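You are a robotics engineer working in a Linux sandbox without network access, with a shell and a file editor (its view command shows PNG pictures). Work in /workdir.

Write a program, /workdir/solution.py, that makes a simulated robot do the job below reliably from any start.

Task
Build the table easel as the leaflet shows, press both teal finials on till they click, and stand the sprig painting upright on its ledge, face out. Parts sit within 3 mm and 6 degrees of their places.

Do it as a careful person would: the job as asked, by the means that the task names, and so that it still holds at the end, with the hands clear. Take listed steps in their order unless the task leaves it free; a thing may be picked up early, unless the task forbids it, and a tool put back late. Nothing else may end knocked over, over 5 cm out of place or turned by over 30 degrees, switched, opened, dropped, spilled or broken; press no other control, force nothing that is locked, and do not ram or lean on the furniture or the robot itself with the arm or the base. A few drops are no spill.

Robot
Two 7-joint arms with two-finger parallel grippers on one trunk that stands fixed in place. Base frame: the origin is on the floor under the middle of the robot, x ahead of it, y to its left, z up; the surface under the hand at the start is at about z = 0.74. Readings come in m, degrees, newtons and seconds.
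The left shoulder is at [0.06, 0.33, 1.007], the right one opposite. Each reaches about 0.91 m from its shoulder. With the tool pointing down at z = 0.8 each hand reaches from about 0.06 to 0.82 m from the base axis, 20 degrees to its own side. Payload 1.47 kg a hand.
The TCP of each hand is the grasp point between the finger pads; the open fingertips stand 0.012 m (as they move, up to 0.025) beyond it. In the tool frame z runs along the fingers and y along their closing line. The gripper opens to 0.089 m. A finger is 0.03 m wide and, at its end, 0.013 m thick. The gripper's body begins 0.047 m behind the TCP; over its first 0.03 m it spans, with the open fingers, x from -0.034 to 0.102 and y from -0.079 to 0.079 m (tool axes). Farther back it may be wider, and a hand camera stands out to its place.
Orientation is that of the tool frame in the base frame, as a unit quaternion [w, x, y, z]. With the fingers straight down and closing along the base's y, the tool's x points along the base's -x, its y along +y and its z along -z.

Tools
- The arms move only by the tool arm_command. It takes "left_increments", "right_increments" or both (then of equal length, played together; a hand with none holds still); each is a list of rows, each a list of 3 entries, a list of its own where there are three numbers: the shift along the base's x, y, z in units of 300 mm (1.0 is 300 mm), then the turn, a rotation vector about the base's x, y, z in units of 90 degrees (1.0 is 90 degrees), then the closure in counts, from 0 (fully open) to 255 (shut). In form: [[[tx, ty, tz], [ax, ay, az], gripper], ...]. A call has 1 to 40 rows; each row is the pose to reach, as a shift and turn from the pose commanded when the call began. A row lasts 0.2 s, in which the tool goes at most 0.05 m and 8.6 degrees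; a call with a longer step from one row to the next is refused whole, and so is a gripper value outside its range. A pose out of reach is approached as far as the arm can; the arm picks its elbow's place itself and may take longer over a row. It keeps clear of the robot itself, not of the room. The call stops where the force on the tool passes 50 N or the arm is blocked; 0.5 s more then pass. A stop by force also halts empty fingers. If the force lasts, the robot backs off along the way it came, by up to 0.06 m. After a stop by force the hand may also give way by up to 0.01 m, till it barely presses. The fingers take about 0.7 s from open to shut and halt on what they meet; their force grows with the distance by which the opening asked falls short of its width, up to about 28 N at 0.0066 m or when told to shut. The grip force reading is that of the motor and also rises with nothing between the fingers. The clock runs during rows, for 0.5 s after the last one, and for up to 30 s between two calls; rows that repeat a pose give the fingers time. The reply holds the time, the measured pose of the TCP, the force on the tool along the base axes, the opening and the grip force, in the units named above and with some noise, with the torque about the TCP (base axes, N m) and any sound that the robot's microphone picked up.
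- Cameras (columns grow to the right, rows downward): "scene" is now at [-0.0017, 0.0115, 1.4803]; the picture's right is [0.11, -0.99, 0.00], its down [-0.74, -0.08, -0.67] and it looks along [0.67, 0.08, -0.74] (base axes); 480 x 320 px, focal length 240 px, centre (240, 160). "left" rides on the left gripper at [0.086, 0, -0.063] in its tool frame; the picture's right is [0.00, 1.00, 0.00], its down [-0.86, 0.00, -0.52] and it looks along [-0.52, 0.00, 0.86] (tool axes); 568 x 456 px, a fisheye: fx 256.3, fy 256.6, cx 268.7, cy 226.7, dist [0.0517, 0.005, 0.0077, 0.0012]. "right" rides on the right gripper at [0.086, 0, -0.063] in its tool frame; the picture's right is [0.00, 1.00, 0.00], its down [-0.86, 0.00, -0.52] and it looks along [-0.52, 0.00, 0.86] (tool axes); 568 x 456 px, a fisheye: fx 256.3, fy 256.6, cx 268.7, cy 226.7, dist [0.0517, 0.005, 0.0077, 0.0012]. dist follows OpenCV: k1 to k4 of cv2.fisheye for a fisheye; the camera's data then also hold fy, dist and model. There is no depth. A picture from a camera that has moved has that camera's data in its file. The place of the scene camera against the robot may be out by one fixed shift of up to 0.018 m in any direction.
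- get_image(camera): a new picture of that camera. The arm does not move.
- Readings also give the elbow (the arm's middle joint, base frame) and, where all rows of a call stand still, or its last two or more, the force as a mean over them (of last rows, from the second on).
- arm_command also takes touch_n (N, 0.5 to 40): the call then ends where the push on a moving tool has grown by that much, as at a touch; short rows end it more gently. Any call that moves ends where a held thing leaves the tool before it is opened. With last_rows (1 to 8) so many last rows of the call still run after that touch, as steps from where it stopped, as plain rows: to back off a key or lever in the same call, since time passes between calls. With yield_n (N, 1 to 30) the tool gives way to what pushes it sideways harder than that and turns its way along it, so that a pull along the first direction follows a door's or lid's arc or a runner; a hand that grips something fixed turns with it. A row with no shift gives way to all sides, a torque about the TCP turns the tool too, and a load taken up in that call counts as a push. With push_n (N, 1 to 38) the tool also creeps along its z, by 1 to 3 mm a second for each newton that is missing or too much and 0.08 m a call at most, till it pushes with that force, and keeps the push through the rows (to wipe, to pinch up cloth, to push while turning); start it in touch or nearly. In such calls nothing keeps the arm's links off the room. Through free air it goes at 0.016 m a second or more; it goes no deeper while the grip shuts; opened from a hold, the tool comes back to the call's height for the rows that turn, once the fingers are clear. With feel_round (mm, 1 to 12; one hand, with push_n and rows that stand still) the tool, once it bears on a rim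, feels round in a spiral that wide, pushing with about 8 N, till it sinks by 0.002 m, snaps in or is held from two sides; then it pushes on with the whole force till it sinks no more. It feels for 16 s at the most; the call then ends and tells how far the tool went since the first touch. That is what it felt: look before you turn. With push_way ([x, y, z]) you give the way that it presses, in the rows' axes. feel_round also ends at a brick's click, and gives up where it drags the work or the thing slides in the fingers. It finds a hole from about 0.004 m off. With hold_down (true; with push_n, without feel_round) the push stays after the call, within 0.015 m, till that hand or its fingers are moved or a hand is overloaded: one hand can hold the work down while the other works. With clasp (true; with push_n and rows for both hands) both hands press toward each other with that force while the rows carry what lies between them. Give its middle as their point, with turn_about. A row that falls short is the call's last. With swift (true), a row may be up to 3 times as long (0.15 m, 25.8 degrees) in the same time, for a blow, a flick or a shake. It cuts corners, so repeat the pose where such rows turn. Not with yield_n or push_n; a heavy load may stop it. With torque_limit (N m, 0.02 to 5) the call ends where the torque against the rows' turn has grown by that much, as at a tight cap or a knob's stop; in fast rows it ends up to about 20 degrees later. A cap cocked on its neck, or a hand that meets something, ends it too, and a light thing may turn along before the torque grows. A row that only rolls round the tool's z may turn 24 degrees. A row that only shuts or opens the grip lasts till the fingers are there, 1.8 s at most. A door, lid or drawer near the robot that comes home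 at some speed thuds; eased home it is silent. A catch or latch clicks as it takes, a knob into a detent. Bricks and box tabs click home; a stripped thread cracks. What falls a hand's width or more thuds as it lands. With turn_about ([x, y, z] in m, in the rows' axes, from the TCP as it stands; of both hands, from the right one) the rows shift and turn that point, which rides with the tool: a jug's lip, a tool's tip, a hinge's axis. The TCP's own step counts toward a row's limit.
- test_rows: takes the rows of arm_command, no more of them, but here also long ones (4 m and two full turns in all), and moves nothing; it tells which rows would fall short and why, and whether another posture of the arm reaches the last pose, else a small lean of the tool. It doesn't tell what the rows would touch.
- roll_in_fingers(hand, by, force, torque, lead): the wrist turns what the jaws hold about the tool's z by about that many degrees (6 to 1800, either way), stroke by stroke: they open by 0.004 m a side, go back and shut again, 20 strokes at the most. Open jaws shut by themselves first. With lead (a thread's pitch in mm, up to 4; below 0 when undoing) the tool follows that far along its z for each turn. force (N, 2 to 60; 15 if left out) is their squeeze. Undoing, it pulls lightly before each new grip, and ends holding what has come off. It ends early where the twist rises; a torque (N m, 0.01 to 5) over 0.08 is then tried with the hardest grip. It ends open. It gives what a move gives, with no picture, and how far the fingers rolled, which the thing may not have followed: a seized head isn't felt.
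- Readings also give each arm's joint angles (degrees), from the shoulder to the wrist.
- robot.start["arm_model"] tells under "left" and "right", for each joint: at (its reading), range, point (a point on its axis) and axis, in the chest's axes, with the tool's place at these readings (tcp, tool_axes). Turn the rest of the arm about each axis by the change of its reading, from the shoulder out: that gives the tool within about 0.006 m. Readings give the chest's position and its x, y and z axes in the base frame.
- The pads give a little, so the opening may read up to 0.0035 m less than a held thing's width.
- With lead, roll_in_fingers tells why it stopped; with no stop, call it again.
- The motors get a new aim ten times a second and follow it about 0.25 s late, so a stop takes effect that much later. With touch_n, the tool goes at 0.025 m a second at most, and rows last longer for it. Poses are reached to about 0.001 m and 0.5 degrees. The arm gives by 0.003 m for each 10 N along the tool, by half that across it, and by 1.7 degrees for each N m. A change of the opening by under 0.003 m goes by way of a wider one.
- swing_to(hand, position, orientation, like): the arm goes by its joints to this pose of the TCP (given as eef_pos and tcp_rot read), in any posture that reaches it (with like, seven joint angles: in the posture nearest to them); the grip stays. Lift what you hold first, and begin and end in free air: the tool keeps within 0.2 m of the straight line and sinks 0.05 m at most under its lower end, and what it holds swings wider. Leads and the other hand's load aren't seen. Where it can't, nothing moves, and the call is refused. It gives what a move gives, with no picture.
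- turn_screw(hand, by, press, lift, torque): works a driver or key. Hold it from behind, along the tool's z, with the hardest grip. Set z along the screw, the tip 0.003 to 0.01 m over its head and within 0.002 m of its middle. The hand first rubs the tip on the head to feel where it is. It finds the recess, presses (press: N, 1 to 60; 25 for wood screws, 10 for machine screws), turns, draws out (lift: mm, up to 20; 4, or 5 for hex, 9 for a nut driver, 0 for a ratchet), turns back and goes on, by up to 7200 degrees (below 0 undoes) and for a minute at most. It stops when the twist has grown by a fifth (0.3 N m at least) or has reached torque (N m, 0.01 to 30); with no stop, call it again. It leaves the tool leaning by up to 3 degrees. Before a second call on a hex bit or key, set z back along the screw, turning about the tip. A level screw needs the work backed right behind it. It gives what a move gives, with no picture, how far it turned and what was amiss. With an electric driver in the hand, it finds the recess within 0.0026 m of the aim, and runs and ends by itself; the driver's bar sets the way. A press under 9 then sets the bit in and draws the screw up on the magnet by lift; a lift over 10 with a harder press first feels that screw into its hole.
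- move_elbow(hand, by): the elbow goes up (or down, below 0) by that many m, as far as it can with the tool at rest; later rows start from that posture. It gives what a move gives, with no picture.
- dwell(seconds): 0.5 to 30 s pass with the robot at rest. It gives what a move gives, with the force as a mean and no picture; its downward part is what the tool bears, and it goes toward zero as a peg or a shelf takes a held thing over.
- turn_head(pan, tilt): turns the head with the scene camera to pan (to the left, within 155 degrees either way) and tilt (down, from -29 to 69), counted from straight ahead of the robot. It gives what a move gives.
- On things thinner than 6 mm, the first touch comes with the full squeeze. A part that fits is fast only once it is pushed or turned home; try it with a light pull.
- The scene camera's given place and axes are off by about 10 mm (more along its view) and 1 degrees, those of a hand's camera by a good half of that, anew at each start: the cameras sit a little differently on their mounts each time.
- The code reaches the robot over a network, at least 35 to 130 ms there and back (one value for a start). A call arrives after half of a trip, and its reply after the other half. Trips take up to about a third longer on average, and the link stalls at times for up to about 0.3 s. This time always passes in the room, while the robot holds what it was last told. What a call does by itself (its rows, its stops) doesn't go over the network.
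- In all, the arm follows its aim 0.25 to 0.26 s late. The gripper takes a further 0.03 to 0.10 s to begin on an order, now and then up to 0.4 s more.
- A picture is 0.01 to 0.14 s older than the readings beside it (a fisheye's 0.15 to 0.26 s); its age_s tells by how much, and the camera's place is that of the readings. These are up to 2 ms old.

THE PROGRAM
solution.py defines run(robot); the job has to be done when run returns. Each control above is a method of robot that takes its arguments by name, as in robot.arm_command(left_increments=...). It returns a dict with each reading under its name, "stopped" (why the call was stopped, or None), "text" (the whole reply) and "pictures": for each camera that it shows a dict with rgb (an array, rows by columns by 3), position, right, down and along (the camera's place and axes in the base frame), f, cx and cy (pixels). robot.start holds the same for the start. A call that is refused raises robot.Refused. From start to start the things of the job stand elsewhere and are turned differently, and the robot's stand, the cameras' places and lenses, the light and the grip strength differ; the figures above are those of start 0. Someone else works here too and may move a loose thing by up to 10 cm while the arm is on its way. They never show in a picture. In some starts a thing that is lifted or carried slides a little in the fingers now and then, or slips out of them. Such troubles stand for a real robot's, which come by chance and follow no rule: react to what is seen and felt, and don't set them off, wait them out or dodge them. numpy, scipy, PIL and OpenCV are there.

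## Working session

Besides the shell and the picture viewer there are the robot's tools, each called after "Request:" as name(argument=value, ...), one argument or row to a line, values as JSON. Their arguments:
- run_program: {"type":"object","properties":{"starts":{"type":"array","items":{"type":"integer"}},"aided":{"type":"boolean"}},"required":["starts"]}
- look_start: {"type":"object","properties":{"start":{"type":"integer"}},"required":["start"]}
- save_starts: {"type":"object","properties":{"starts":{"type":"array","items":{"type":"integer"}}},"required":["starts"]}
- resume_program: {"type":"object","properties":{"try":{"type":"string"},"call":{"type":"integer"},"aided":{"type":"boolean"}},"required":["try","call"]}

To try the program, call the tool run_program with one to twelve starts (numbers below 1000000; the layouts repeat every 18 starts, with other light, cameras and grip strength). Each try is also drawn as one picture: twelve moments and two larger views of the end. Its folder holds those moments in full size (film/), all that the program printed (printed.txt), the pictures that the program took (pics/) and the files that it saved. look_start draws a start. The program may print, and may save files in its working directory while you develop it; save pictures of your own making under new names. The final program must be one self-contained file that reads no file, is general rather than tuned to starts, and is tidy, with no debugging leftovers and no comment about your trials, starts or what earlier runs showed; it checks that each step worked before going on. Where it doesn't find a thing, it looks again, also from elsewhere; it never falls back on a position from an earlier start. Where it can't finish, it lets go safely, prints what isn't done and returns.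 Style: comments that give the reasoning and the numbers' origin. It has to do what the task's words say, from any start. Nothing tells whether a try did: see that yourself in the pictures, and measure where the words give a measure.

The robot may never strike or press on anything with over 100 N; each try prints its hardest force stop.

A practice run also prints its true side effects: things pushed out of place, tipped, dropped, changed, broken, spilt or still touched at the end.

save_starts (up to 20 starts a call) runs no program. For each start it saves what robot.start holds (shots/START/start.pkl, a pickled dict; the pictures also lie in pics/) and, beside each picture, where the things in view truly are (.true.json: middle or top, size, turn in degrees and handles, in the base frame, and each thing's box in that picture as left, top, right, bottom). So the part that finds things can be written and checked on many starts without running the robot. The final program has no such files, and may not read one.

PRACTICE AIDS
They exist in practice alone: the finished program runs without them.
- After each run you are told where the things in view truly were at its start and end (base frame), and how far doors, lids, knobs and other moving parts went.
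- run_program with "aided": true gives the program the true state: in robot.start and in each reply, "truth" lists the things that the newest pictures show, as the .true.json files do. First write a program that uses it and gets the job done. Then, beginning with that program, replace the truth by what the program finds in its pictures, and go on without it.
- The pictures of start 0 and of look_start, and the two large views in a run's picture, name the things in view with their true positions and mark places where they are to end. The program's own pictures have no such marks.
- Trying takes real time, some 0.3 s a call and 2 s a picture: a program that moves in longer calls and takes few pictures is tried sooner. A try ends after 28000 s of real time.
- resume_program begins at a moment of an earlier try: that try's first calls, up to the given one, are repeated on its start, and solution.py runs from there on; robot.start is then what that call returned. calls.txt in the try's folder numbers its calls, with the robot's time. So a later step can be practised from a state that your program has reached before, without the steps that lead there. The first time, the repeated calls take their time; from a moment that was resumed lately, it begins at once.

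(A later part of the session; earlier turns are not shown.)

```bash
cd /workdir; cat src/a_geom.py src/b_view.py src/c_arm.py
```

```text
"""Build the table easel of the leaflet and stand the painting on it.

The hand cameras first calibrate their own mounts and map the table. Each part is then found by
fitting its edges to pictures, picked, measured again in the fingers, aligned with its slot or pegs
and lowered by touch. After every move the program looks at what is really there and does the first
step of the leaflet that is still open, so a part that was moved, slid or fell is simply taken anew.

Lengths are in metres and angles in degrees unless a name or comment says otherwise. A pose is a
4 x 4 matrix. The sizes of the kit and of the gripper were measured in calibrated hand pictures.
"""
import collections
import contextlib
import copy
import functools
import itertools
import time

import cv2
import numpy as np
from scipy.optimize import least_squares
from scipy.spatial import ConvexHull
from scipy.spatial.transform import Rotation

MM = 0.001
X, Y, Z = np.eye(3)


class Trouble(Exception):
    """A step did not go as planned; the job looks again and retries, this many times for the same trouble."""
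    patience = 3


# ---------------------------------------------------------------- poses

def pose(rotation=np.eye(3), position=(0, 0, 0)):
    T = np.zeros((4, 4))
    T[:3, :3], T[:3, 3], T[3, 3] = rotation, position, 1
    return T


def shift(*offset):
    return pose(position=np.ravel(offset))


def turn(axis, degrees):
    return pose(cv2.Rodrigues(np.radians(np.multiply(axis, degrees, dtype=float)))[0])


def inverse(T):
    return pose(T[:3, :3].T, -T[:3, :3].T @ T[:3, 3])


def apply(T, points):
    return np.asarray(points) @ T[:3, :3].T + T[:3, 3]


def unit(v):
    return v / (np.linalg.norm(v, axis=-1, keepdims=True) + 1e-12)


def rotation_between(A, B):
    """Rotation vector (degrees, base axes) that turns pose A into pose B."""
    return np.degrees(cv2.Rodrigues(B[:3, :3] @ A[:3, :3].T)[0][:, 0])


def angle_between(A, B):
    return np.linalg.norm(rotation_between(A, B))


def distance(A, B):
    return np.linalg.norm(A[:3, 3] - B[:3, 3])


def heading(T):
    return np.degrees(np.arctan2(T[1, 0], T[0, 0]))


def tilt(T):
    """Angle between a pose's z axis and the vertical."""
    return np.degrees(np.arccos(np.clip(T[2, 2], -1, 1)))


def level(position, yaw):
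    return shift(position) @ turn(Z, yaw)


def between(A, B, step, degrees):
    """Poses from A (left out) to B, none farther than step and degrees from the one before."""
    offset, rotation = B[:3, 3] - A[:3, 3], rotation_between(A, B)
    count = int(np.ceil(max(np.linalg.norm(offset) / step, np.linalg.norm(rotation) / degrees, 1e-9)))
    return [pose(turn(rotation, s)[:3, :3] @ A[:3, :3], A[:3, 3] + s * offset)
            for s in np.arange(1, count + 1) / count]


def along(poses, step, degrees):
    return [T for A, B in zip(poses, poses[1:]) for T in between(A, B, step, degrees)]


# ---------------------------------------------------------------- shapes

class Solid:
    """A convex body: its corners and its face planes (outward normal, offset)."""

    def __init__(self, corners, planes=None):
        self.corners = np.asarray(corners, float)
        if planes is None:
            planes = np.unique(ConvexHull(self.corners).equations.round(7), axis=0)
        self.planes = planes
        self.low, self.high = self.corners.min(0), self.corners.max(0)

    def moved(self, T):
        normals = self.planes[:, :3] @ T[:3, :3].T
        return Solid(apply(T, self.corners), np.c_[normals, self.planes[:, 3] - normals @ T[:3, 3]])

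    def gap(self, points):
        """How far points are outside (a lower bound near corners); below 0 inside."""
        return (self.planes[:, :3] @ points.T + self.planes[:, 3:]).max(0)

    def hides(self, points, eye, grow):
        """Which lines of sight from the points to the eye pass through the body, grown by grow."""
        start = points @ self.planes[:, :3].T + self.planes[:, 3] - grow
        fall = start - (self.planes[:, :3] @ eye + self.planes[:, 3] - grow)
        crossing = start / np.where(np.abs(fall) < 1e-9, 1e-9, fall)
        enter = np.where(fall > -1e-9, crossing, 0).max(1)
        leave = np.where(fall > -1e-9, 1, crossing).min(1)
        return np.maximum(enter, 0) < np.minimum(leave, 1)

    def skin(self, spacing):
        """Points all over the surface, about spacing apart."""
        points = []
        for a, b, c in self.corners[ConvexHull(self.corners).simplices]:
            n = int(max(np.linalg.norm([a - b, b - c, c - a], axis=1)) / spacing) + 1
            i, j = np.tril_indices(n + 1)
            points.append(a + np.outer(i / n, b - a) + np.outer(j / n, c - b))
        points = np.vstack([self.corners] + points)
        keep = np.unique(np.round(points / spacing), axis=0, return_index=True)[1]
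        return np.vstack([self.corners, points[keep]])


def box(xs, ys, zs):
    """A block between the given limits, in mm."""
    return Solid(np.array(list(itertools.product(xs, ys, zs))) * MM)


def prism(profile, ys):
    """A convex profile of (x, z) points drawn out along y, in mm."""
    return Solid(np.array([(x, y, z) for x, z in profile for y in ys]) * MM)


def ring(x, y, z, radius, count=16):
    angles = np.arange(count) * 2 * np.pi / count
    return np.c_[x + radius * np.cos(angles), y + radius * np.sin(angles), np.full(count, z)] * MM


def rectangle(xs, ys, z):
    return np.array([(xs[0], ys[0], z), (xs[1], ys[0], z), (xs[1], ys[1], z), (xs[0], ys[1], z)]) * MM


def loop(corners):
    return list(zip(corners, np.roll(corners, -1, axis=0)))


def prism_edges(profile, half):
    faces = [np.array([(x, y, z) for x, z in profile]) * MM for y in (-half, half)]
    return loop(faces[0]) + loop(faces[1]) + list(zip(*faces))


class Shape:
    """A rigid part: convex solids, its sharp edges, and round pieces whose outline depends on the view."""

    def __init__(self, name, solids, edges, rounds=()):
        self.name, self.rounds = name, [Solid(np.vstack(rings)) for rings in rounds]
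        self.solids = solids + self.rounds
        self.corners = np.vstack([s.corners for s in self.solids])
        self.middle = (self.corners.min(0) + self.corners.max(0)) / 2
        samples = []
        for a, b in edges:
            length = np.linalg.norm(b - a) / MM
            count = max(1, round(length / 3), min(7, round(length / 1.7)))   # short edges get more than their share
            samples += [(a + (b - a) * (i + 0.5) / count, unit(b - a)) for i in range(count)]
        self.points, self.tangents = np.reshape(samples, (-1, 2, 3)).transpose(1, 0, 2)

    def skin(self):
        return np.vstack([s.skin(6 * MM) for s in self.solids])

    def at(self, T):
        return [s.moved(T) for s in self.solids]

    def joined(self, members):
        """This part and others, given with their poses in its frame, as one rigid thing."""
        whole = copy.copy(self)
        for shape, T in members:
            whole.solids, whole.rounds = whole.solids + shape.at(T), whole.rounds + [s.moved(T) for s in shape.rounds]
            whole.corners = np.vstack([whole.corners, apply(T, shape.corners)])
            whole.points = np.vstack([whole.points, apply(T, shape.points)])
            whole.tangents = np.vstack([whole.tangents, shape.tangents @ T[:3, :3].T])
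        return whole

    def outline(self, eye):
        """Points and tangents of the edges that an eye (in the part's frame) can see."""
        points, tangents = [self.points], [self.tangents]
        for piece in self.rounds:
            sight = unit(piece.corners.mean(0) - eye)
            across = np.linalg.svd(sight[None])[2][1:]
            rays = piece.corners - eye
            flat = (rays @ across.T) / (rays @ sight)[:, None]
            rim = piece.corners[ConvexHull(flat).vertices]
            spans = np.roll(rim, -1, axis=0) - rim
            counts = np.maximum(1, np.rint(np.linalg.norm(spans, axis=1) / (2.5 * MM))).astype(int)
            index = np.repeat(np.arange(len(rim)), counts)
            share = (np.arange(len(index)) - (np.cumsum(counts) - counts)[index] + 0.5) / counts[index]
            points.append(rim[index] + spans[index] * share[:, None])
            tangents.append(unit(spans[index]))
        points, tangents = np.vstack(points), np.vstack(tangents)
        seen = ~np.any([s.hides(points, eye, -0.15 * MM) for s in self.solids], axis=0)
        return points[seen], tangents[seen]


# The kit, in mm. Each part's frame is level when the part is in its place, with x away from the
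# viewer of the finished easel and the origin on the face that it rests on (the base: its top).
SPAN = 42                  # slots, pegs and holes are this far to either side of the middle
TOE_PEG = (-28.5, 0, 22)   # foot of a side's short peg, on which the ledge sits
TOP_PEG = (24, 0, 150)     # foot of its long peg, which passes through the rail into a finial
RAIL_THICK = 12
LEDGE_FLOOR, LEDGE_LIP = 12, -10    # top of the ledge's floor; inner face of its lip


def make_kit():
    def holes(z):
        return loop(ring(0, SPAN, z, 4.6)) + loop(ring(0, -SPAN, z, 4.6))

    def block(xs, half, zs):
        return prism_edges([(xs[0], zs[0]), (xs[1], zs[0]), (xs[1], zs[1]), (xs[0], zs[1])], half)

    def peg(foot, height):
        x, y, z = foot
        return [ring(x, y, z, 4), ring(x, y, z + height - 1.3, 4), ring(x, y, z + height, 2.7)]

    slots = [e for y in (-SPAN, SPAN) for e in loop(rectangle((-24.6, 24.6), (y - 6.6, y + 6.6), 0))]
    base = Shape("base", [box((-60, 60), (-80, 80), (-18, 0))], block((-60, 60), 80, (-18, 0)) + slots)

    plate = [(45.5, 22), (36, 150), (12, 150), (-18, 35), (-18, 22)]
    profile = plate + [(-45.5, 22), (-45.5, 0), (-24, 0), (-24, -12), (24, -12), (24, 0), (45.5, 0)]
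    side = Shape("side", [prism(plate, (-6, 6)), box((-45.5, 45.5), (-6, 6), (0, 22)),
                          box((-24, 24), (-6, 6), (-12, 0))],
                 prism_edges(profile, 6), [peg(TOE_PEG, 9.5), peg(TOP_PEG, 20)])

    profile = [(-17, 0), (10, 0), (10, LEDGE_FLOOR), (LEDGE_LIP, LEDGE_FLOOR), (LEDGE_LIP, 21), (-17, 21)]
    ledge = Shape("ledge", [box((-17, 10), (-75, 75), (0, LEDGE_FLOOR)), box((-17, LEDGE_LIP), (-75, 75), (0, 21))],
                  prism_edges(profile, 75) + holes(0) + holes(LEDGE_FLOOR))

    rail = Shape("rail", [box((-12, 12), (-66, 66), (0, RAIL_THICK))],
                 block((-12, 12), 66, (0, RAIL_THICK)) + holes(0) + holes(RAIL_THICK))

    rings = [ring(0, 0, z, r, 24) for z, r in ((0, 9), (8, 9), (13.5, 11.5), (17.5, 11.5), (23, 7))]
    finial = Shape("finial", [], [], [rings[:2], rings[1:4], rings[3:]])

    # A wooden panel with the painted sheet on its front; it is the panel's edges that show clearly.
    painting = Shape("painting", [box((-5, 6), (-51, 51), (0, 102)), box((-6, -5), (-49, 49), (2, 100))],
                     block((-5, 6), 51, (0, 102)))

    # The board: origin in the middle of its top. Its blocks hold the sides and the painting upright,
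    # and the leaflet leans backwards behind it.
    solids, edges = [], loop(rectangle((-160, 160), (-390, 390), 0))
    for y in (-190, 190):
        solids.append(box((-110, -10), (y - 20, y + 20), (0, 16)))
        edges += loop(rectangle((-110, -10), (y - 20, y + 20), 16))
    solids += [box(xs, (-315, -245), (0, 22)) for xs in ((58, 68), (82, 92))]
    solids.append(prism([(172, -6), (263, 262), (370, -6)], (-212, 212)))
    return base, side, ledge, rail, finial, painting, Shape("board", solids, edges)


BASE, SIDE, LEDGE, RAIL, FINIAL, PAINTING, BOARD = make_kit()
BOARD_SLAB = box((-160, 160), (-390, 390), (-40, 0))
TABLE_SLAB = box((-1000, 1000), (-1500, 1500), (-300, -6))
SIDE_BLOCKS = [shift(-60 * MM, y * MM, 16 * MM) for y in (190, -190)]   # a side in its block, on the board
PAINTING_BLOCK = shift(75 * MM, -280 * MM, 4 * MM)


# ---------------------------------------------------------------- the gripper's shape

FULL_OPENING = 0.0888


def tip_reach(opening):
    """How far the fingertips stand beyond the TCP: they swing on links (measured by touching the board)."""
    return np.interp(opening, [0, 0.012, 0.027, 0.04, 0.06, FULL_OPENING],
                     [0.0245, 0.0252, 0.0252, 0.0239, 0.0211, 0.0125])


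@functools.lru_cache(maxsize=None)
def hand_shape(opening_mm):
    """The gripper in the tool frame; the first two solids are the pads."""
    tip, gap = tip_reach(opening_mm * MM) / MM, opening_mm / 2

    def finger(sign, outline):
        return Solid(np.array([(x, sign * (gap + out), tip - back) for out, back in outline for x in (-15, 15)]) * MM)

    def section(z, thick, wide, corner):
        return [(sx * x, sy * y, z) for sx in (-1, 1) for sy in (-1, 1)
                for x, y in ((thick, wide - corner), (thick - corner, wide))]

    solids = [finger(sign, [(0, 0), (13, 0), (13, 37), (0, 37)]) for sign in (-1, 1)]
    solids += [finger(sign, [(0, 35), (13, 35), (32, 53), (32, 66), (0, 72)]) for sign in (-1, 1)]
    solids += [Solid(np.array(section(-45, 28, 54, 6) + section(-100, 33, 52, 12)
                              + section(-155, 38, 43, 20)) * MM),
               Solid(np.vstack([ring(0, 0, -150, 40), ring(0, 0, -200, 42)])),   # flange
               box((-10, 10), (-56, 56), (-174, -152)),                          # its plug
               box((-9, 9), (-82, 82), (-88, -50)),                              # outer links
               box((-61, -30), (-18, 18), (-122, -80)),                          # box on the back
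               box((64, 114), (-18, 18), (-104, -54)),                           # camera
               prism([(30, -132), (30, -112), (85, -80), (85, -100)], (-9, 9))]  # its stalk
    # The link that carries each finger reaches lower and farther out than it looks (found by touch).
    solids += [box((-8, 8), (sign * gap, sign * min(gap + 44, 80)), (tip - 72, tip - 35.5 - 0.4 * gap))
               for sign in (-1, 1)]
    return Shape("hand", solids, [])


def hand_at(opening):
    return hand_shape(round(opening / MM))


def clearance(points, solids, enough=0.03):
    """The least gap between points and solids, or enough where it is more."""
    columns, least = np.ascontiguousarray(points.T), enough
    limits = np.reshape([(solid.low, solid.high) for solid in solids], (-1, 2, 3)) + [[-enough], [enough]]
    for i in np.flatnonzero(((limits[:, 0] < columns.max(1)) & (limits[:, 1] > columns.min(1))).all(1)):
        near = ((columns > limits[i, 0, :, None]) & (columns < limits[i, 1, :, None])).all(0)
        if near.any():
            least = min(least, solids[i].gap(points[near]).min())
    return least


# ---------------------------------------------------------------- pictures

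class View:
    """A picture with its camera; a hand's picture also knows where the gripper hides the room."""

    def __init__(self, picture, tool=None, opening=FULL_OPENING, mount=None):
        self.rgb = np.asarray(picture["rgb"])
        self.focal = np.array([picture["f"], picture.get("fy", picture["f"])])
< truncated lines 343-359 >
...(in focal lengths) for an angle off its axis, as cv2.fisheye has it."""
        square, (k1, k2, k3, k4) = angle * angle, self.dist
        return angle * (1 + square * (k1 + square * (k2 + square * (k3 + square * k4))))

    def project(self, points):
        local = (points - self.eye) @ self.pose[:3, :3]
        if self.dist is None:
            return local[..., :2] / np.maximum(local[..., 2:], 1e-3) * self.focal + self.centre
        radius = np.hypot(local[..., 0], local[..., 1]) + 1e-12
        scale = self.bend(np.arctan2(radius, local[..., 2])) / radius
        return local[..., :2] * scale[..., None] * self.focal + self.centre

    def rays(self, pixels):
        flat = (pixels - self.centre) / self.focal
        depth = np.ones(flat.shape[:-1])
        if self.dist is not None:
            radius, angles = np.linalg.norm(flat, axis=-1) + 1e-9, np.linspace(0, 1.55, 400)
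            depth = radius / np.tan(np.interp(radius, self.bend(angles), angles))
        return unit(np.concatenate([flat, depth[..., None]], -1)) @ self.pose[:3, :3].T

    def sample(self, image, pixels, method=cv2.INTER_LINEAR):
        """Values of an image at rows of pixels; 0 outside it."""
        pixels = np.asarray(pixels, np.float32)
        return cv2.remap(image, pixels[..., 0], pixels[..., 1], method)

    def open_view(self):
        """1 where the picture shows the room: inside the lens's circle (63 degrees) and beside the gripper."""
        mask = np.zeros(self.rgb.shape[:2], np.uint8)
        mask[3:-3, 3:-3] = 1
        if self.tool is not None:
            lens = np.zeros_like(mask)
            cv2.circle(lens, tuple(self.centre.astype(int).tolist()), int(self.bend(1.1) * self.focal[0]), 1, -1)
            mask &= lens
            for solid in hand_at(self.opening).solids[:5] + hand_at(self.opening).solids[7:8]:
                for a, b, c in solid.corners[ConvexHull(solid.corners).simplices]:
                    rim = np.vstack([np.linspace(a, b, 6), np.linspace(b, c, 6), np.linspace(c, a, 6)])
                    cv2.fillPoly(mask, [self.project(apply(self.tool, rim)).round().astype(np.int32)], 0)
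            mask = cv2.erode(mask, np.ones((5, 5), np.uint8))
        return mask

    def sees(self, points, solids=(), grow=1.0 * MM):
        """Which points are in the open part of the picture and not behind one of the solids."""
        if not len(points):
            return np.zeros(0, bool)
        seen = self.sample(self.open_view, self.project(points)[None], cv2.INTER_NEAREST)[0] > 0
        low, high = np.minimum(points.min(0), self.eye) - abs(grow), np.maximum(points.max(0), self.eye) + abs(grow)
        for solid in solids:
            if (solid.low < high).all() and (solid.high > low).all():
                seen[seen] = ~solid.hides(points[seen], self.eye, grow)
        return seen

    def smooth(self):
        return cv2.GaussianBlur(self.rgb.astype(np.float32), (0, 0), 0.6)

    def edges(self):
        return edge_maps(self.smooth)

    def edges_near(self, reach):
        """The edge maps, widened so that an edge still counts from about reach pixels away, and their cells' size."""
        reach = int(np.clip(round(reach), 0, 9))
        cell = 1 + reach // 3
        if reach not in self.widened:
            self.widened[reach] = widen(self.edges, reach)[:, cell // 2::cell, cell // 2::cell].copy()
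        return self.widened[reach], cell


BINS = 12          # directions that an edge map tells apart
FAINT = 0.022      # slope (share of the local brightness a pixel) that counts half; wood grain stays under it


def firmness(slope):
    return slope ** 2 / (slope ** 2 + FAINT ** 2)


def edge_maps(image):
    """For each direction of the normal, how firmly (0 to 255) each pixel lies on such an edge."""
    light = cv2.GaussianBlur(image.mean(2), (0, 0), 3) + 25
    gx, gy = (cv2.Sobel(image, -1, dx, 1 - dx, scale=1 / 8) for dx in (1, 0))
    cosine, sine = (gx * gx - gy * gy).mean(2), 2 * (gx * gy).mean(2)
    power = np.hypot(cosine, sine) + 1e-9
    crest = np.minimum(1.5 * power / cv2.dilate(power, None), 1)   # thins a strong edge to its middle
    firm = 255 * firmness(np.sqrt(power) / light) * crest
    return np.array([firm * np.maximum((cosine * float(np.cos(a)) + sine * float(np.sin(a))) / power, 0) ** 4
                     for a in np.arange(BINS) * 2 * np.pi / BINS], np.uint8)


def widen(maps, reach):
    if not reach:
        return maps
    disc = cv2.getStructuringElement(cv2.MORPH_ELLIPSE, (2 * ((reach + 1) // 2) + 1,) * 2)
    return np.array([cv2.GaussianBlur(cv2.dilate(m, disc), (0, 0), 0.6 * reach) for m in maps])


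def direction_bin(dx, dy):
    """The edge map that belongs to an edge which runs along (dx, dy)."""
    return np.rint(np.arctan2(dx, -dy) * BINS / np.pi).astype(int) % BINS


# ---------------------------------------------------------------- arms

FINGERS_DOWN = pose(np.diag([1.0, -1.0, -1.0]))   # camera on the far side: the wrist's last joint is mid-range


class Chain:
    """An arm's kinematics from the model in robot.start; angles in radians."""

    def __init__(self, model, chest):
        self.zero = np.radians(model["at"])
        self.low, self.high = np.radians(model["range"]).T
        self.points, self.axes = apply(chest, model["point"]), unit(np.array(model["axis"])) @ chest[:3, :3].T
        self.tool = chest @ pose(Rotation.from_matrix(np.transpose(model["tool_axes"])).as_matrix(), model["tcp"])
        self.shoulder = self.points[0]
        # Places to work at keep this far from the joints' ends, for the robot picks its elbow a little
        # differently and a straightened arm gets stuck. Ways between them may use up a third of that.
        self.margins = np.radians([[10, 10, 10, 42, 10, 10, 24], [10, 10, 10, 6, 10, 10, 24]])

    def forward(self, q):
        """The tool's pose, and a point on and the direction of each joint's axis."""
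        R, t, points, axes = np.eye(3), np.zeros(3), np.empty((7, 3)), np.empty((7, 3))
        for i, rotation in enumerate((q - self.zero)[:, None] * self.axes):
            points[i], axes[i] = R @ self.points[i] + t, R @ self.axes[i]
            R = R @ cv2.Rodrigues(rotation)[0]
            t = points[i] - R @ self.points[i]
        return pose(R, t) @ self.tool, points, axes

    def solve(self, T, q, rounds=12, strict=True):
        """Joint angles near q for the pose T, with the elbow kept up; None if there are none."""
        weight, margins = np.array([1, 1, 1, 0.3, 0.3, 0.3]), self.margins * (1 if strict else 0.67)
        for count in range(rounds):
            tool, points, axes = self.forward(q)
            error = np.append(T[:3, 3] - tool[:3, 3], np.radians(rotation_between(tool, T))) * weight
            if count and np.linalg.norm(error) < 0.001:
                return q
            jacobian = np.vstack([np.cross(axes, tool[:3, 3] - points).T, axes.T]) * weight[:, None]
            back = jacobian.T @ np.linalg.inv(jacobian @ jacobian.T + 1e-4 * np.eye(6))
            change = back @ error
            if count < rounds / 2:
                change -= (np.eye(7) - back @ jacobian)[:, 2] * 0.3 * q[2]
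            q = np.clip(q + change * min(1, 0.4 / (np.abs(change).max() + 1e-9)),
                        self.low + margins[0], self.high - margins[1])
        return None

    def roll(self, T):
        """How far the tool is turned from the direction in which the arm reaches out to it."""
        x, y, _ = T[:3, 3] - self.shoulder
        yaw = np.arctan2(T[1, 0] + T[0, 1], T[0, 0] - T[1, 1])
        return (np.arctan2(y, x) - yaw + np.pi) % (2 * np.pi) - np.pi

    def near(self, T):
        """A quick test that rules out poses far out of reach: the wrist lies some 0.24 m behind the TCP."""
        return np.linalg.norm(apply(T, (0, 0, -0.24)) - self.shoulder) < 0.73

    def natural(self, T, strict=True):
        """The plain elbow-up posture for a pose, or None."""
        x, y, _ = T[:3, 3] - self.shoulder
        mirror = np.sign(self.axes[0, 2])   # the left arm's odd joints count backwards
        guess = np.array([np.arctan2(y, x) * mirror, 0.1, 0, 1.8, 0, 1.3, self.roll(T) * mirror])
        return self.solve(T, guess, 24, strict) if self.near(T) else None

    def within_reach(self, T):
        """The pose, drawn in toward the shoulder as far as need be; None if 0.2 m won't do."""
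        inward = unit((self.shoulder - T[:3, 3]) * (1, 1, 0))
        return next((P for P in (shift(inward * d) @ T for d in np.arange(0, 0.21, 0.02))
                     if self.natural(P) is not None), None)

    def halfway(self, A, B):
        """The pose between two, turned the way round that the wrist can go."""
        T = pose(turn(rotation_between(A, B), 0.5)[:3, :3] @ A[:3, :3], (A[:3, 3] + B[:3, 3]) / 2)
        if abs(self.roll(T) - (self.roll(A) + self.roll(B)) / 2) > np.pi / 2:
            T = T @ turn(Z, 180)
        return T

    def wrist(self, q):
        """Centres of balls of 55 mm radius that cover the wrist and the forearm."""
        _, points, axes = self.forward(q)
        over_flange = points[6] + axes[6] * ((points[5] - points[6]) @ axes[6])
        return np.vstack([np.linspace(over_flange, points[5], 3), np.linspace(points[5], points[3], 6)[1:]])


class Arm:
    """One arm: its readings, the pose it was last told, and its basic moves."""

    def __init__(self, robot, readings, name):
        self.robot, self.readings, self.name = robot, readings, name
        self.sign = 1 if name == "left" else -1
        chest = pose(np.transpose(readings["chest axes"]), readings["chest position"])
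        self.chain = Chain(robot.start["arm_model"][name], chest)
        self.aim, self.closure = self.tool, 0
        self.mount = None   # the camera's pose in the tool frame, once calibrated
        self.heard = ""
        self.strained = False   # whether it has fallen short of a pose since it last took the plain posture
        self.rest = level((0.33, 0.52 * self.sign, 1.1), 30 * self.sign) @ FINGERS_DOWN

    def reading(self, key):
        return np.array(self.readings[f"{self.name}_{key}"], float)

    @property
    def tool(self):
        return pose(Rotation.from_quat(np.roll(self.reading("tcp_rot"), -1)).as_matrix(), self.reading("eef_pos"))

    @property
    def opening(self):
        return float(self.reading("width"))

    @property
    def joints(self):
        return np.radians(self.reading("joint angles"))

    def twist(self):
        """By how much the farthest joint is off the plain posture."""
        plain = self.chain.natural(self.tool, strict=False)
        return 180 if plain is None else np.degrees(np.abs(self.joints - plain).max())

    def call(self, control, **arguments):
        try:
            reply = getattr(self.robot, control)(**arguments)
        except self.robot.Refused as refusal:
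            raise Trouble(f"the robot refused: {refusal}") from None
        self.readings.update(reply)
        self.heard += " ".join(line for line in reply["text"].splitlines() if line.startswith("heard"))
        return reply

    def play(self, poses, **options):
        """Go through poses, one a row. Returns why the arm stopped early, or None."""
        for first in range(0, len(poses), 40):
            part = poses[first:first + 40]
            rows = [[((T[:3, 3] - self.aim[:3, 3]) / 0.3).tolist(), (rotation_between(self.aim, T) / 90).tolist(),
                     self.closure] for T in part]
            reply = self.call("arm_command", **{self.name + "_increments": rows}, **options)
            why = reply["stopped"] or ("out of reach" if "out of reach" in reply["text"] else None)
            if not why:
                self.aim = part[-1]
                continue
            self.aim, self.strained = self.tool, self.strained or why == "out of reach"
            if "row's line" in reply["text"]:   # after a touch the aim stays on the way, beside the tool
                way = along([part[0]] + part, 0.2 * MM, 0.5)
                self.aim = min(way, key=lambda T: distance(T, self.aim))
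            return why
        return None

    def move(self, *poses, step=0.04, **options):
        """Go straight from pose to pose; the last row is repeated so that the arm is at rest afterwards."""
        rows = along([self.aim, *poses], step, np.clip(step * 250, 2, 7.5))
        return self.play(rows + rows[-1:], **options)

    def travel(self, *poses, step=0.04):
        far = distance(self.aim, poses[-1]) > 0.06
        why = self.move(*poses, step=step)
        if why:
            raise Trouble(f"the {self.name} arm stopped: {why}")
        if far:   # rows count from the robot's own aim, which a stop leaves a little unknown: learn it back
            self.aim = shift(0.3 * (self.tool[:3, 3] - self.aim[:3, 3])) @ self.aim

    def feel(self, target, force, step=2 * MM):
        """Go slowly to a pose; True if something was touched on the way."""
        why = self.move(target, step=step, touch_n=force)
        if why and "as much as was asked" not in why:
            raise Trouble(f"the {self.name} arm stopped: {why}")
        return bool(why)

    def creep(self, target):
        """A short move close to things, on which nothing should be met."""
        if self.feel(target, 6, step=5 * MM):
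            raise Trouble(f"the {self.name} hand met something")

    def settle(self, target, within, point=(0, 0, 0)):
        """Bring a point of the tool closely to its place: the joints stick by about 1 mm, the readings show it."""
        for _ in range(4):
            error = apply(target, point) - apply(self.tool, point)
            twist = rotation_between(self.tool, target)
            if np.linalg.norm(error * (1, 1, 0.4)) < within and np.linalg.norm(twist) < 0.5:
                return
            aim = pose(turn(twist, 0.7 * (np.linalg.norm(twist) > 0.25))[:3, :3] @ self.aim[:3, :3])
            aim[:3, 3] = apply(self.aim, point) + 0.7 * error - apply(aim, point)
            self.travel(aim, step=0.01)

    def grip(self, opening):
        closure = int(np.clip(round(255 * (1 - opening / FULL_OPENING)), 0, 255))
        if closure != self.closure:
            self.closure = closure
            self.play([self.aim] * 3)

    def swing(self, T):
        """Take the plain posture at a pose in free air."""
        q = self.chain.natural(T)
        self.call("swing_to", hand=self.name, position=T[:3, 3].tolist(), like=np.degrees(q).tolist(),
                  orientation=np.roll(Rotation.from_matrix(T[:3, :3]).as_quat(), 1).tolist())
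        self.aim, self.strained = self.tool, False

    def look(self):
        time.sleep(0.4)   # a picture is a quarter second old: the arm must have been at rest by then
        picture = self.call("get_image", camera=self.name)["pictures"][self.name]
        return View(picture, self.tool, self.opening, self.mount)
```

```bash
cd /workdir; sed -n 1,30p src/b_view.py; cat src/d_see.py
```

```text
# ---------------------------------------------------------------- pictures

class View:
    """A picture with its camera; a hand's picture also knows where the gripper hides the room."""

    def __init__(self, picture, tool=None, opening=FULL_OPENING, mount=None):
        self.rgb = np.asarray(picture["rgb"])
        self.focal = np.array([picture["f"], picture.get("fy", picture["f"])])
        self.centre, self.dist = np.array([picture["cx"], picture["cy"]]), picture.get("dist")
        axes = np.transpose([picture["right"], picture["down"], picture["along"]])
        self.pose = pose(Rotation.from_matrix(axes).as_matrix(), picture["position"])
        self.tool, self.opening, self.widened = tool, opening, {}
        if mount is not None:
            self.remount(mount)

    def remount(self, mount):
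        """Place the camera by the tool's reading and its mount: that is truer than its stated place."""
        self.pose = self.tool @ mount

    @property
    def eye(self):
        return self.pose[:3, 3]

    def bend(self, angle):
        """The fisheye's image radius (in focal lengths) for an angle off its axis, as cv2.fisheye has it."""
        square, (k1, k2, k3, k4) = angle * angle, self.dist
        return angle * (1 + square * (k1 + square * (k2 + square * (k3 + square * k4))))

    def project(self, points):
        local = (points - self.eye) @ self.pose[:3, :3]
# ---------------------------------------------------------------- calibration

def ground_grid(low, high, step):
    """Points (rows along y, columns along x) of a level patch, at z = 0."""
    xs, ys = np.meshgrid(np.arange(low[0], high[0], step), np.arange(low[1], high[1], step))
    return np.stack([xs, ys, 0 * xs], -1)


def match_patches(views, grid, reach):
    """Pairs of views and the points of a level grid at which both show the same bit of texture."""
    half, flats, masks, pairs = 10, [], [], []
    for view in views:
        pixels = view.project(grid)
        flat = np.log(np.maximum(view.sample(view.rgb.mean(2, np.float32), pixels, cv2.INTER_CUBIC), 0) + 12)
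        mask = view.sample(view.open_view, pixels, cv2.INTER_NEAREST)
        mask[np.linalg.norm(grid - view.eye, axis=2) > 0.45] = 0   # too coarse from farther away
        flats.append(cv2.GaussianBlur(flat, (0, 0), 0.9) - cv2.GaussianBlur(flat, (0, 0), 5))
        masks.append(cv2.erode(mask, np.ones((2 * half + 5,) * 2, np.uint8)))
    wide = half + reach
    for i, flat in enumerate(flats):
        corners = cv2.goodFeaturesToTrack(flat, 250, 0.002, 14, mask=masks[i], blockSize=9)
        for (x, y), j in itertools.product([] if corners is None else corners[:, 0].astype(int), range(len(views))):
            if j == i or not masks[j][y, x] or min(x, y, flat.shape[1] - 1 - x, flat.shape[0] - 1 - y) < wide:
                continue
            likeness = cv2.matchTemplate(flats[j][y - wide:y + wide + 1, x - wide:x + wide + 1],
                                         flat[y - half:y + half + 1, x - half:x + half + 1], cv2.TM_CCOEFF_NORMED)
            _, best, _, (a, b) = cv2.minMaxLoc(likeness)
            if best < 0.8 or min(a, b) == 0 or max(a, b) == 2 * reach:
                continue
            n = likeness[b - 1:b + 2, a - 1:a + 2].astype(float)
            cross = (n[0, 2] + n[2, 0] - n[0, 0] - n[2, 2]) / 4
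            sharpness = np.array([[2 * best - n[1, 0] - n[1, 2], cross], [cross, 2 * best - n[0, 1] - n[2, 1]]])
            if np.linalg.eigvalsh(sharpness)[0] > 0.02:   # a spot, not a line
                peak = np.linalg.solve(sharpness, [n[1, 2] - n[1, 0], n[2, 1] - n[0, 1]]) / 2 + (a - reach, b - reach)
                pairs.append((i, j, *grid[y, x], *(grid[y, x] + np.r_[peak, 0] * (grid[0, 1, 0] - grid[0, 0, 0]))))
    pairs = np.reshape(pairs, (-1, 8))
    return pairs[:, 0].astype(int), pairs[:, 1].astype(int), pairs[:, 2:5], pairs[:, 5:]


def calibrate(views, height):
    """A hand camera's true mount: the one with which sight lines to the same spots meet best.

    Also returns the share of lines that then meet within 0.5 mm, as a check.
    """
    eyes = np.array([view.eye for view in views])
    grid = ground_grid(eyes.min(0) - 0.2, eyes.max(0) + 0.2, MM) + height * Z
    stated, change = inverse(views[0].tool) @ views[0].pose, np.zeros(6)

    def mount(change):
        return stated @ shift(change[:3]) @ turn(change[3:], np.degrees(1))

    def cameras():
        return np.array([view.pose[:3, :3] for view in views]), np.array([view.eye for view in views])

    def misses(change):
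        for view in views:
            view.remount(mount(change))
        axes, eyes = cameras()
        a, b = np.einsum("nij,nj->ni", axes[first], sight_a), np.einsum("nij,nj->ni", axes[second], sight_b)
        across_a, across_b = np.cross(eyes[second] - eyes[first], a), np.cross(eyes[second] - eyes[first], b)
        miss = (across_a * b).sum(1) / np.sqrt((across_a ** 2 + across_b ** 2).sum(1) + 1e-12)
        return np.r_[miss / MM, change * np.repeat([25, 20], 3)]   # a weak pull toward the stated mount

    for reach, scales in ((24, (1.5, 0.5)), (5, (0.2,)), (4, (0.2,))):
        first, second, spot_a, spot_b = match_patches(views, grid, reach)
        axes, eyes = cameras()
        sight_a = np.einsum("ni,nij->nj", spot_a - eyes[first], axes[first])
        sight_b = np.einsum("ni,nij->nj", spot_b - eyes[second], axes[second])
        for scale in scales:
            change = least_squares(misses, change, loss="cauchy", f_scale=scale, x_scale=MM).x
        met = np.abs(misses(change)[:-6]) < 0.5
    return mount(change), met.sum() / max(len(met), 100)


# ---------------------------------------------------------------- fitting a part to pictures

def moves(steps, frame):
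    """Rigid motions from rows of (shift, rotation vector in degrees), given in a frame's axes about its origin."""
    T = np.tile(np.eye(4), (len(steps), 1, 1))
    T[:, :3, :3], T[:, :3, 3] = Rotation.from_rotvec(steps[:, 3:], degrees=True).as_matrix(), steps[:, :3]
    return frame @ T @ inverse(frame)


def visible_edges(shape, T, views, others):
    """For the nearest views that show some of a part: the view and the edge points and tangents (part's frame)."""
    found = []
    for view in sorted(views, key=lambda view: distance(view.pose, T)):
        if len(found) == 5 and shape is not BOARD:
            break
        if not view.sees(apply(T, np.vstack([shape.corners, shape.points]))).any():
            continue
        points, tangents = shape.outline(apply(inverse(T), view.eye))
        sight = unit(apply(T, points) - view.eye)
        seen = view.sees(apply(T, points), others) & (np.abs((tangents @ T[:3, :3].T * sight).sum(1)) < 0.95)
        if seen.sum() >= 8:
            found.append((view, points[seen], tangents[seen]))
    return found


def rate(poses, edges, reach):
    """How well each of many poses lays the edges on edges of the pictures (0 to 1), give or take reach."""
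    total, count = np.zeros(len(poses)), 0
    thin = max(1, sum(len(points) for _, points, _ in edges) // 160)
    for view, points, tangents in edges:
        places = points[::thin] @ poses[:, :3, :3].transpose(0, 2, 1) + poses[:, None, :3, 3]
        pixels = view.project(places)
        way = view.project(places + MM * tangents[::thin] @ poses[:, :3, :3].transpose(0, 2, 1)) - pixels
        maps, cell = view.edges_near(reach * view.focal[0] / np.linalg.norm(places[0].mean(0) - view.eye))
        u, v = (np.clip(np.rint(pixels[..., k]).astype(int), 0, maps.shape[2 - k] * cell - cell) for k in (0, 1))
        total += (maps[direction_bin(way[..., 0], way[..., 1]), v // cell, u // cell] * view.open_view[v, u]).sum(1)
        count += u.shape[1]
    return total / (255 * max(count, 1))


def nearest_edges(view, places, tangents, reach):
    """For points of a model edge: their normals in the picture, and the way to and firmness of the edge there."""
    pixels = view.project(places)
    way = unit(view.project(places + MM * tangents) - pixels)
    normals = way[:, ::-1] * (1, -1)
    offsets = np.arange(-2.5 * reach - 1.5, 2.5 * reach + 1.51, 0.5)
    lines = pixels[:, None] + offsets[:, None] * normals[:, None]
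    strips = np.array([view.sample(view.smooth, lines + k * way[:, None], cv2.INTER_CUBIC) for k in (-1.2, 0, 1.2)])
    profile = strips.mean(0)
    slope = np.sqrt(((profile[:, 2:] - profile[:, :-2]) ** 2).mean(2))
    lengthwise = np.sqrt(((strips[2] - strips[0]) ** 2).mean(2))[:, 2:-2] / 2.4
    left, middle, right = slope[:, :-2], slope[:, 1:-1], slope[:, 2:]
    firm = firmness(np.maximum(middle - lengthwise, 0) / (profile.mean((1, 2))[:, None] + 25))
    firm *= (middle >= left) & (middle > right)
    offset = offsets[2:-2] + 0.25 * (right - left) / np.maximum(2 * middle - left - right, 1e-6)
    pick = np.arange(len(places)), (firm * np.sqrt(middle) * np.exp(-0.5 * (offset / reach) ** 2)).argmax(1)
    return normals, np.clip(offset[pick], -3 * reach, 3 * reach), firm[pick]


class Fit:
    """A part's pose, the share of its visible edges that the pictures bear out, and how many points that was."""

    def __init__(self, T, support=0.0, count=0):
        self.pose, self.support, self.count = T, support, count


def edge_equations(view, T, points, tangents, reach, frames):
    """What lays a part's edge points on the picture's edges: weighted slopes (six for each frame in which
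    the part could be moved) and ways in pixels, and how well each point is borne out already."""
    places, step = apply(T, points), np.repeat([0.1 * MM, 0.1], 3)
    normals, offset, firm = nearest_edges(view, places, tangents @ T[:3, :3].T, reach)
    nudged = np.array([apply(M, places) for frame in frames for M in moves(np.diag(step), frame)])
    slopes = ((view.project(nudged) - view.project(places)) * normals).sum(2).T / np.tile(step, len(frames))
    # Errors of neighbouring points go together, so each counts as if it were 1.2 pixels unsure.
    weight = np.sqrt(firm) / (1 + (offset / reach) ** 2) / 1.2
    return slopes * weight[:, None], offset * weight, firm * np.exp(-0.5 * (offset / 0.8) ** 2)


def refine(shape, T, views, others, guess, spread, frame):
    """Slide the part's edges onto the nearest ones in the pictures, held near the guess by its spread."""
    for reach in (2.0, 2.0, 1.2, 1.2, 0.8, 0.8):
        if reach > 1.5:
            edges = visible_edges(shape, T, views, others)
        if not edges:
            return Fit(T)
        change = inverse(frame) @ T @ inverse(guess) @ frame
        back = -np.r_[change[:3, 3], rotation_between(np.eye(4), change)] / spread
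        slopes, ways, borne = map(np.concatenate, zip(*(edge_equations(view, T, points, tangents, reach, [frame])
                                                        for view, points, tangents in edges)))
        step = np.linalg.lstsq(np.vstack([np.diag(1 / spread), slopes]), np.r_[back, ways], rcond=None)[0]
        T = moves(step[None], frame)[0] @ T
    return Fit(T, borne.mean(), len(borne))


def recalibrate(views, things, fixed):
    """A camera's mount, corrected together with the poses of things (shape, pose) that stand among fixed solids.

    The flat table leaves a shift of the camera and a turn of it hard to tell apart; tall parts do not.
    """
    spread = np.r_[2 * MM, 2 * MM, 2 * MM, 0.4, 0.4, 0.4, [2 * MM, 2 * MM, 0.5 * MM, 0.1, 0.1, 1] * len(things)]
    mount, total = inverse(views[0].tool) @ views[0].pose, np.zeros(len(spread))
    for reach in (2.5, 2.0, 1.5, 1.2, 0.8, 0.8):
        rows, ways = [np.diag(1 / spread)], [-total / spread]
        for i, (shape, T) in enumerate(things):
            others = fixed + [solid for other, P in things if P is not T for solid in other.at(P)]
            for view, points, tangents in visible_edges(shape, T, views, others):
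                slopes, way, _ = edge_equations(view, T, points, tangents, reach, [view.pose, T])
                rows.append(np.hstack([-slopes[:, :6]] + [slopes[:, 6:] * (k == i) for k in range(len(things))]))
                ways.append(way)
        step = np.linalg.lstsq(np.vstack(rows), np.concatenate(ways), rcond=None)[0]
        total, changes = total + step, moves(step.reshape(-1, 6), np.eye(4))
        mount, things = mount @ changes[0], [(shape, T @ M) for (shape, T), M in zip(things, changes[1:])]
        for view in views:
            view.remount(mount)
    return mount


def locate(shape, guess, views, others, spread, frame=None):
    """The pose near a guess that fits the pictures best.

    spread is how unsure the guess is: shifts in mm, then turns, in the axes and about the origin of frame
    (left out: the base's axes, the part's middle). A cloud of poses is narrowed down round by round.
    """
    frame = shift(apply(guess, shape.middle)) if frame is None else frame
    spread = np.asarray(spread, float) * np.repeat([MM, 1], 3)
    edges = visible_edges(shape, guess, views, others)
    if not edges:
        return Fit(guess)
    arm = apply(inverse(frame) @ guess, shape.corners)
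    effect = np.r_[1, 1, 1, [np.radians(np.linalg.norm(np.cross(axis, arm), axis=1).mean()) for axis in np.eye(3)]]
    wide = spread * effect > 0.8 * MM
    random, steps, scatter = np.random.default_rng(0), np.zeros((1, 6)), spread * wide
    while (scatter * effect).max() > 0.8 * MM:
        steps = np.vstack([steps, steps[random.integers(len(steps), size=900)] + random.normal(size=(900, 6)) * scatter])
        reach = (scatter * effect).max() * 0.3
        merit = rate(moves(steps, frame) @ guess, edges, reach) - 0.006 * ((steps / spread) ** 2).sum(1)
        kept, best = [], merit.max()
        while len(kept) < 8 and merit.max() > best - 0.12:   # the best, but not all from one peak
            kept.append(merit.argmax())
            merit[np.linalg.norm((steps - steps[kept[-1]]) * effect, axis=1) < 2 * reach] = -np.inf
        steps, scatter = steps[kept], np.minimum(scatter, 1.3 * reach / effect)
    fits = [refine(shape, T, views, others, guess, spread, frame) for T in moves(steps[:3], frame) @ guess]
    return max(fits, key=lambda fit: fit.support)


def track(shape, guess, views, others, near, far, frame=None):
    """As locate, for a part that most likely has not moved (near) but may have (far)."""
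    kept, moved = (locate(shape, guess, views, others, spread, frame) for spread in (near, far))
    return moved if moved.support > kept.support + 0.03 else kept


def redness(shape, T, views, others):
    """How much redder than green a part looks (logarithm of the ratio)."""
    values = []
    for view in views:
        points = apply(T, shape.skin)
        points = points[view.sees(points, others + shape.at(T), -0.5 * MM)]
        if len(points):
            colours = view.sample(view.smooth, view.project(points)[None])[0] + 5
            values += np.log(colours[:, 0] / colours[:, 1]).tolist()
    return np.median(values or [0])


# ---------------------------------------------------------------- searching the table

def peaks(scores, count, apart):
    """Rows and columns of the highest values of a map, at least apart cells from each other."""
    scores, found = scores.copy(), []
    for _ in range(count):
        _, _, _, (column, row) = cv2.minMaxLoc(scores)
        found.append((row, column))
        cv2.circle(scores, (column, row), apart, -1.0, -1)
    return found


class Sweep:
    """Pictures redrawn as seen from straight above at chosen heights, to look for parts all over the table."""
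    STEP = 3 * MM

    def __init__(self, views, ground):
        self.views, self.ground, self.known = views, ground, {}

    def edges(self, height):
        if height not in self.known:
            self.known[height] = self.layer(lambda flat: widen(edge_maps(flat), 1), height)
        return self.known[height]

    def layer(self, measure, height):
        """A measure of the redrawn pictures, averaged over those that show each spot."""
        total, weights, places = 0, 0.02, self.ground + height * Z
        for view in self.views:
            pixels = view.project(places)
            seen = cv2.erode(view.sample(view.open_view, pixels, cv2.INTER_NEAREST), None)
            steep = unit(view.eye - places)[..., 2]   # slanting views are coarse and often blocked
            weight = (seen * np.maximum(steep, 0) ** 3).astype(np.float32)
            total, weights = total + measure(view.sample(view.smooth, pixels)) * weight, weights + weight
        return total / weights

    def by_edges(self, shape, rest, count):
        """Poses in which a part, resting as in rest, explains most edges."""
        points, tangents = shape.outline(apply(inverse(rest), Z))
        points, tangents = apply(rest, points), tangents @ rest[:3, :3].T
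        chosen = np.flatnonzero((np.abs(tangents[:, 2]) < 0.3) & (points[:, 2] > 3 * MM))
        rows, columns = self.ground.shape[:2]
        rim = int(np.linalg.norm(points[:, :2], axis=1).max() / self.STEP) + 2
        heights = np.round(points[chosen, 2] / (4 * MM)) * 4 * MM
        maps = {h: np.pad(self.edges(h), ((0, 0), (rim, rim), (rim, rim))) for h in set(heights)}
        # A long straight edge in the room is no part: the ends and holes must be there as well as the flanks.
        main = max(tangents[chosen], key=lambda way: (np.abs(tangents[chosen] @ way) > 0.97).sum())
        flank = (np.abs(tangents[chosen] @ main) > 0.97).astype(int)
        best, best_yaw = np.zeros((rows, columns), np.float32), np.zeros((rows, columns))
        for yaw in range(0, 360, 4):
            T, totals = turn(Z, yaw), np.zeros((2, rows, columns), np.float32)
            cells = np.rint(apply(T, points[chosen]) / self.STEP).astype(int) + rim
            bins = direction_bin(*apply(T, tangents[chosen]).T[:2])
            for (u, v, _), k, h, group in zip(cells, bins, heights, flank):
                totals[group] += maps[h][k, v:v + rows, u:u + columns]
            score = np.sqrt(totals.prod(0) / max(np.bincount(flank).prod(), 1)) / 255
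            best_yaw[score > best] = yaw
            best = np.maximum(best, score)
        return [level(self.ground[cell], best_yaw[cell]) @ rest for cell in peaks(best, count, 7)]

    def board(self):
        """The board's rough pose, from the largest blue patch, or None if no patch has the board's size."""
        def blue(flat):
            red, _, blue = cv2.split(flat + 8)
            return (blue - red) / (blue + red)

        blueness = self.layer(blue, 0)   # judged against the bluest tenth, since the colour cast varies
        patch = (blueness > np.percentile(blueness, 90) - 0.08).astype(np.uint8)
        patch = cv2.morphologyEx(patch, cv2.MORPH_OPEN, np.ones((5, 5)))
        patch = cv2.morphologyEx(patch, cv2.MORPH_CLOSE, np.ones((17, 17)))   # bridges the parts that lie on it
        rims = cv2.findContours(patch, cv2.RETR_EXTERNAL, cv2.CHAIN_APPROX_SIMPLE)[0]
        if not rims:
            return None
        middle, size, angle = cv2.minAreaRect(max(rims, key=cv2.contourArea))
        if np.abs(np.sort(size) * self.STEP - (0.32, 0.78)).max() > 0.07:
            return None
        yaw = (angle + 90 * (size[0] > size[1]) + 90) % 180 - 90
        return level(self.ground[0, 0] + np.r_[middle, 0] * self.STEP, yaw)

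    def teal_spots(self, count):
        """Where something teal lies: green well over red and, unlike on the blue board, as strong as blue."""
        def teal(flat):
            red, green, blue = cv2.split(flat + 8)
            return np.clip((green - red) / (green + red) - np.maximum(blue - green, 0) / (blue + green), 0, 1)

        scores = cv2.GaussianBlur(self.layer(teal, 15 * MM), (0, 0), 2)
        return [self.ground[cell] for cell in peaks(scores, count, 8) if scores[cell] > 0.06]
```

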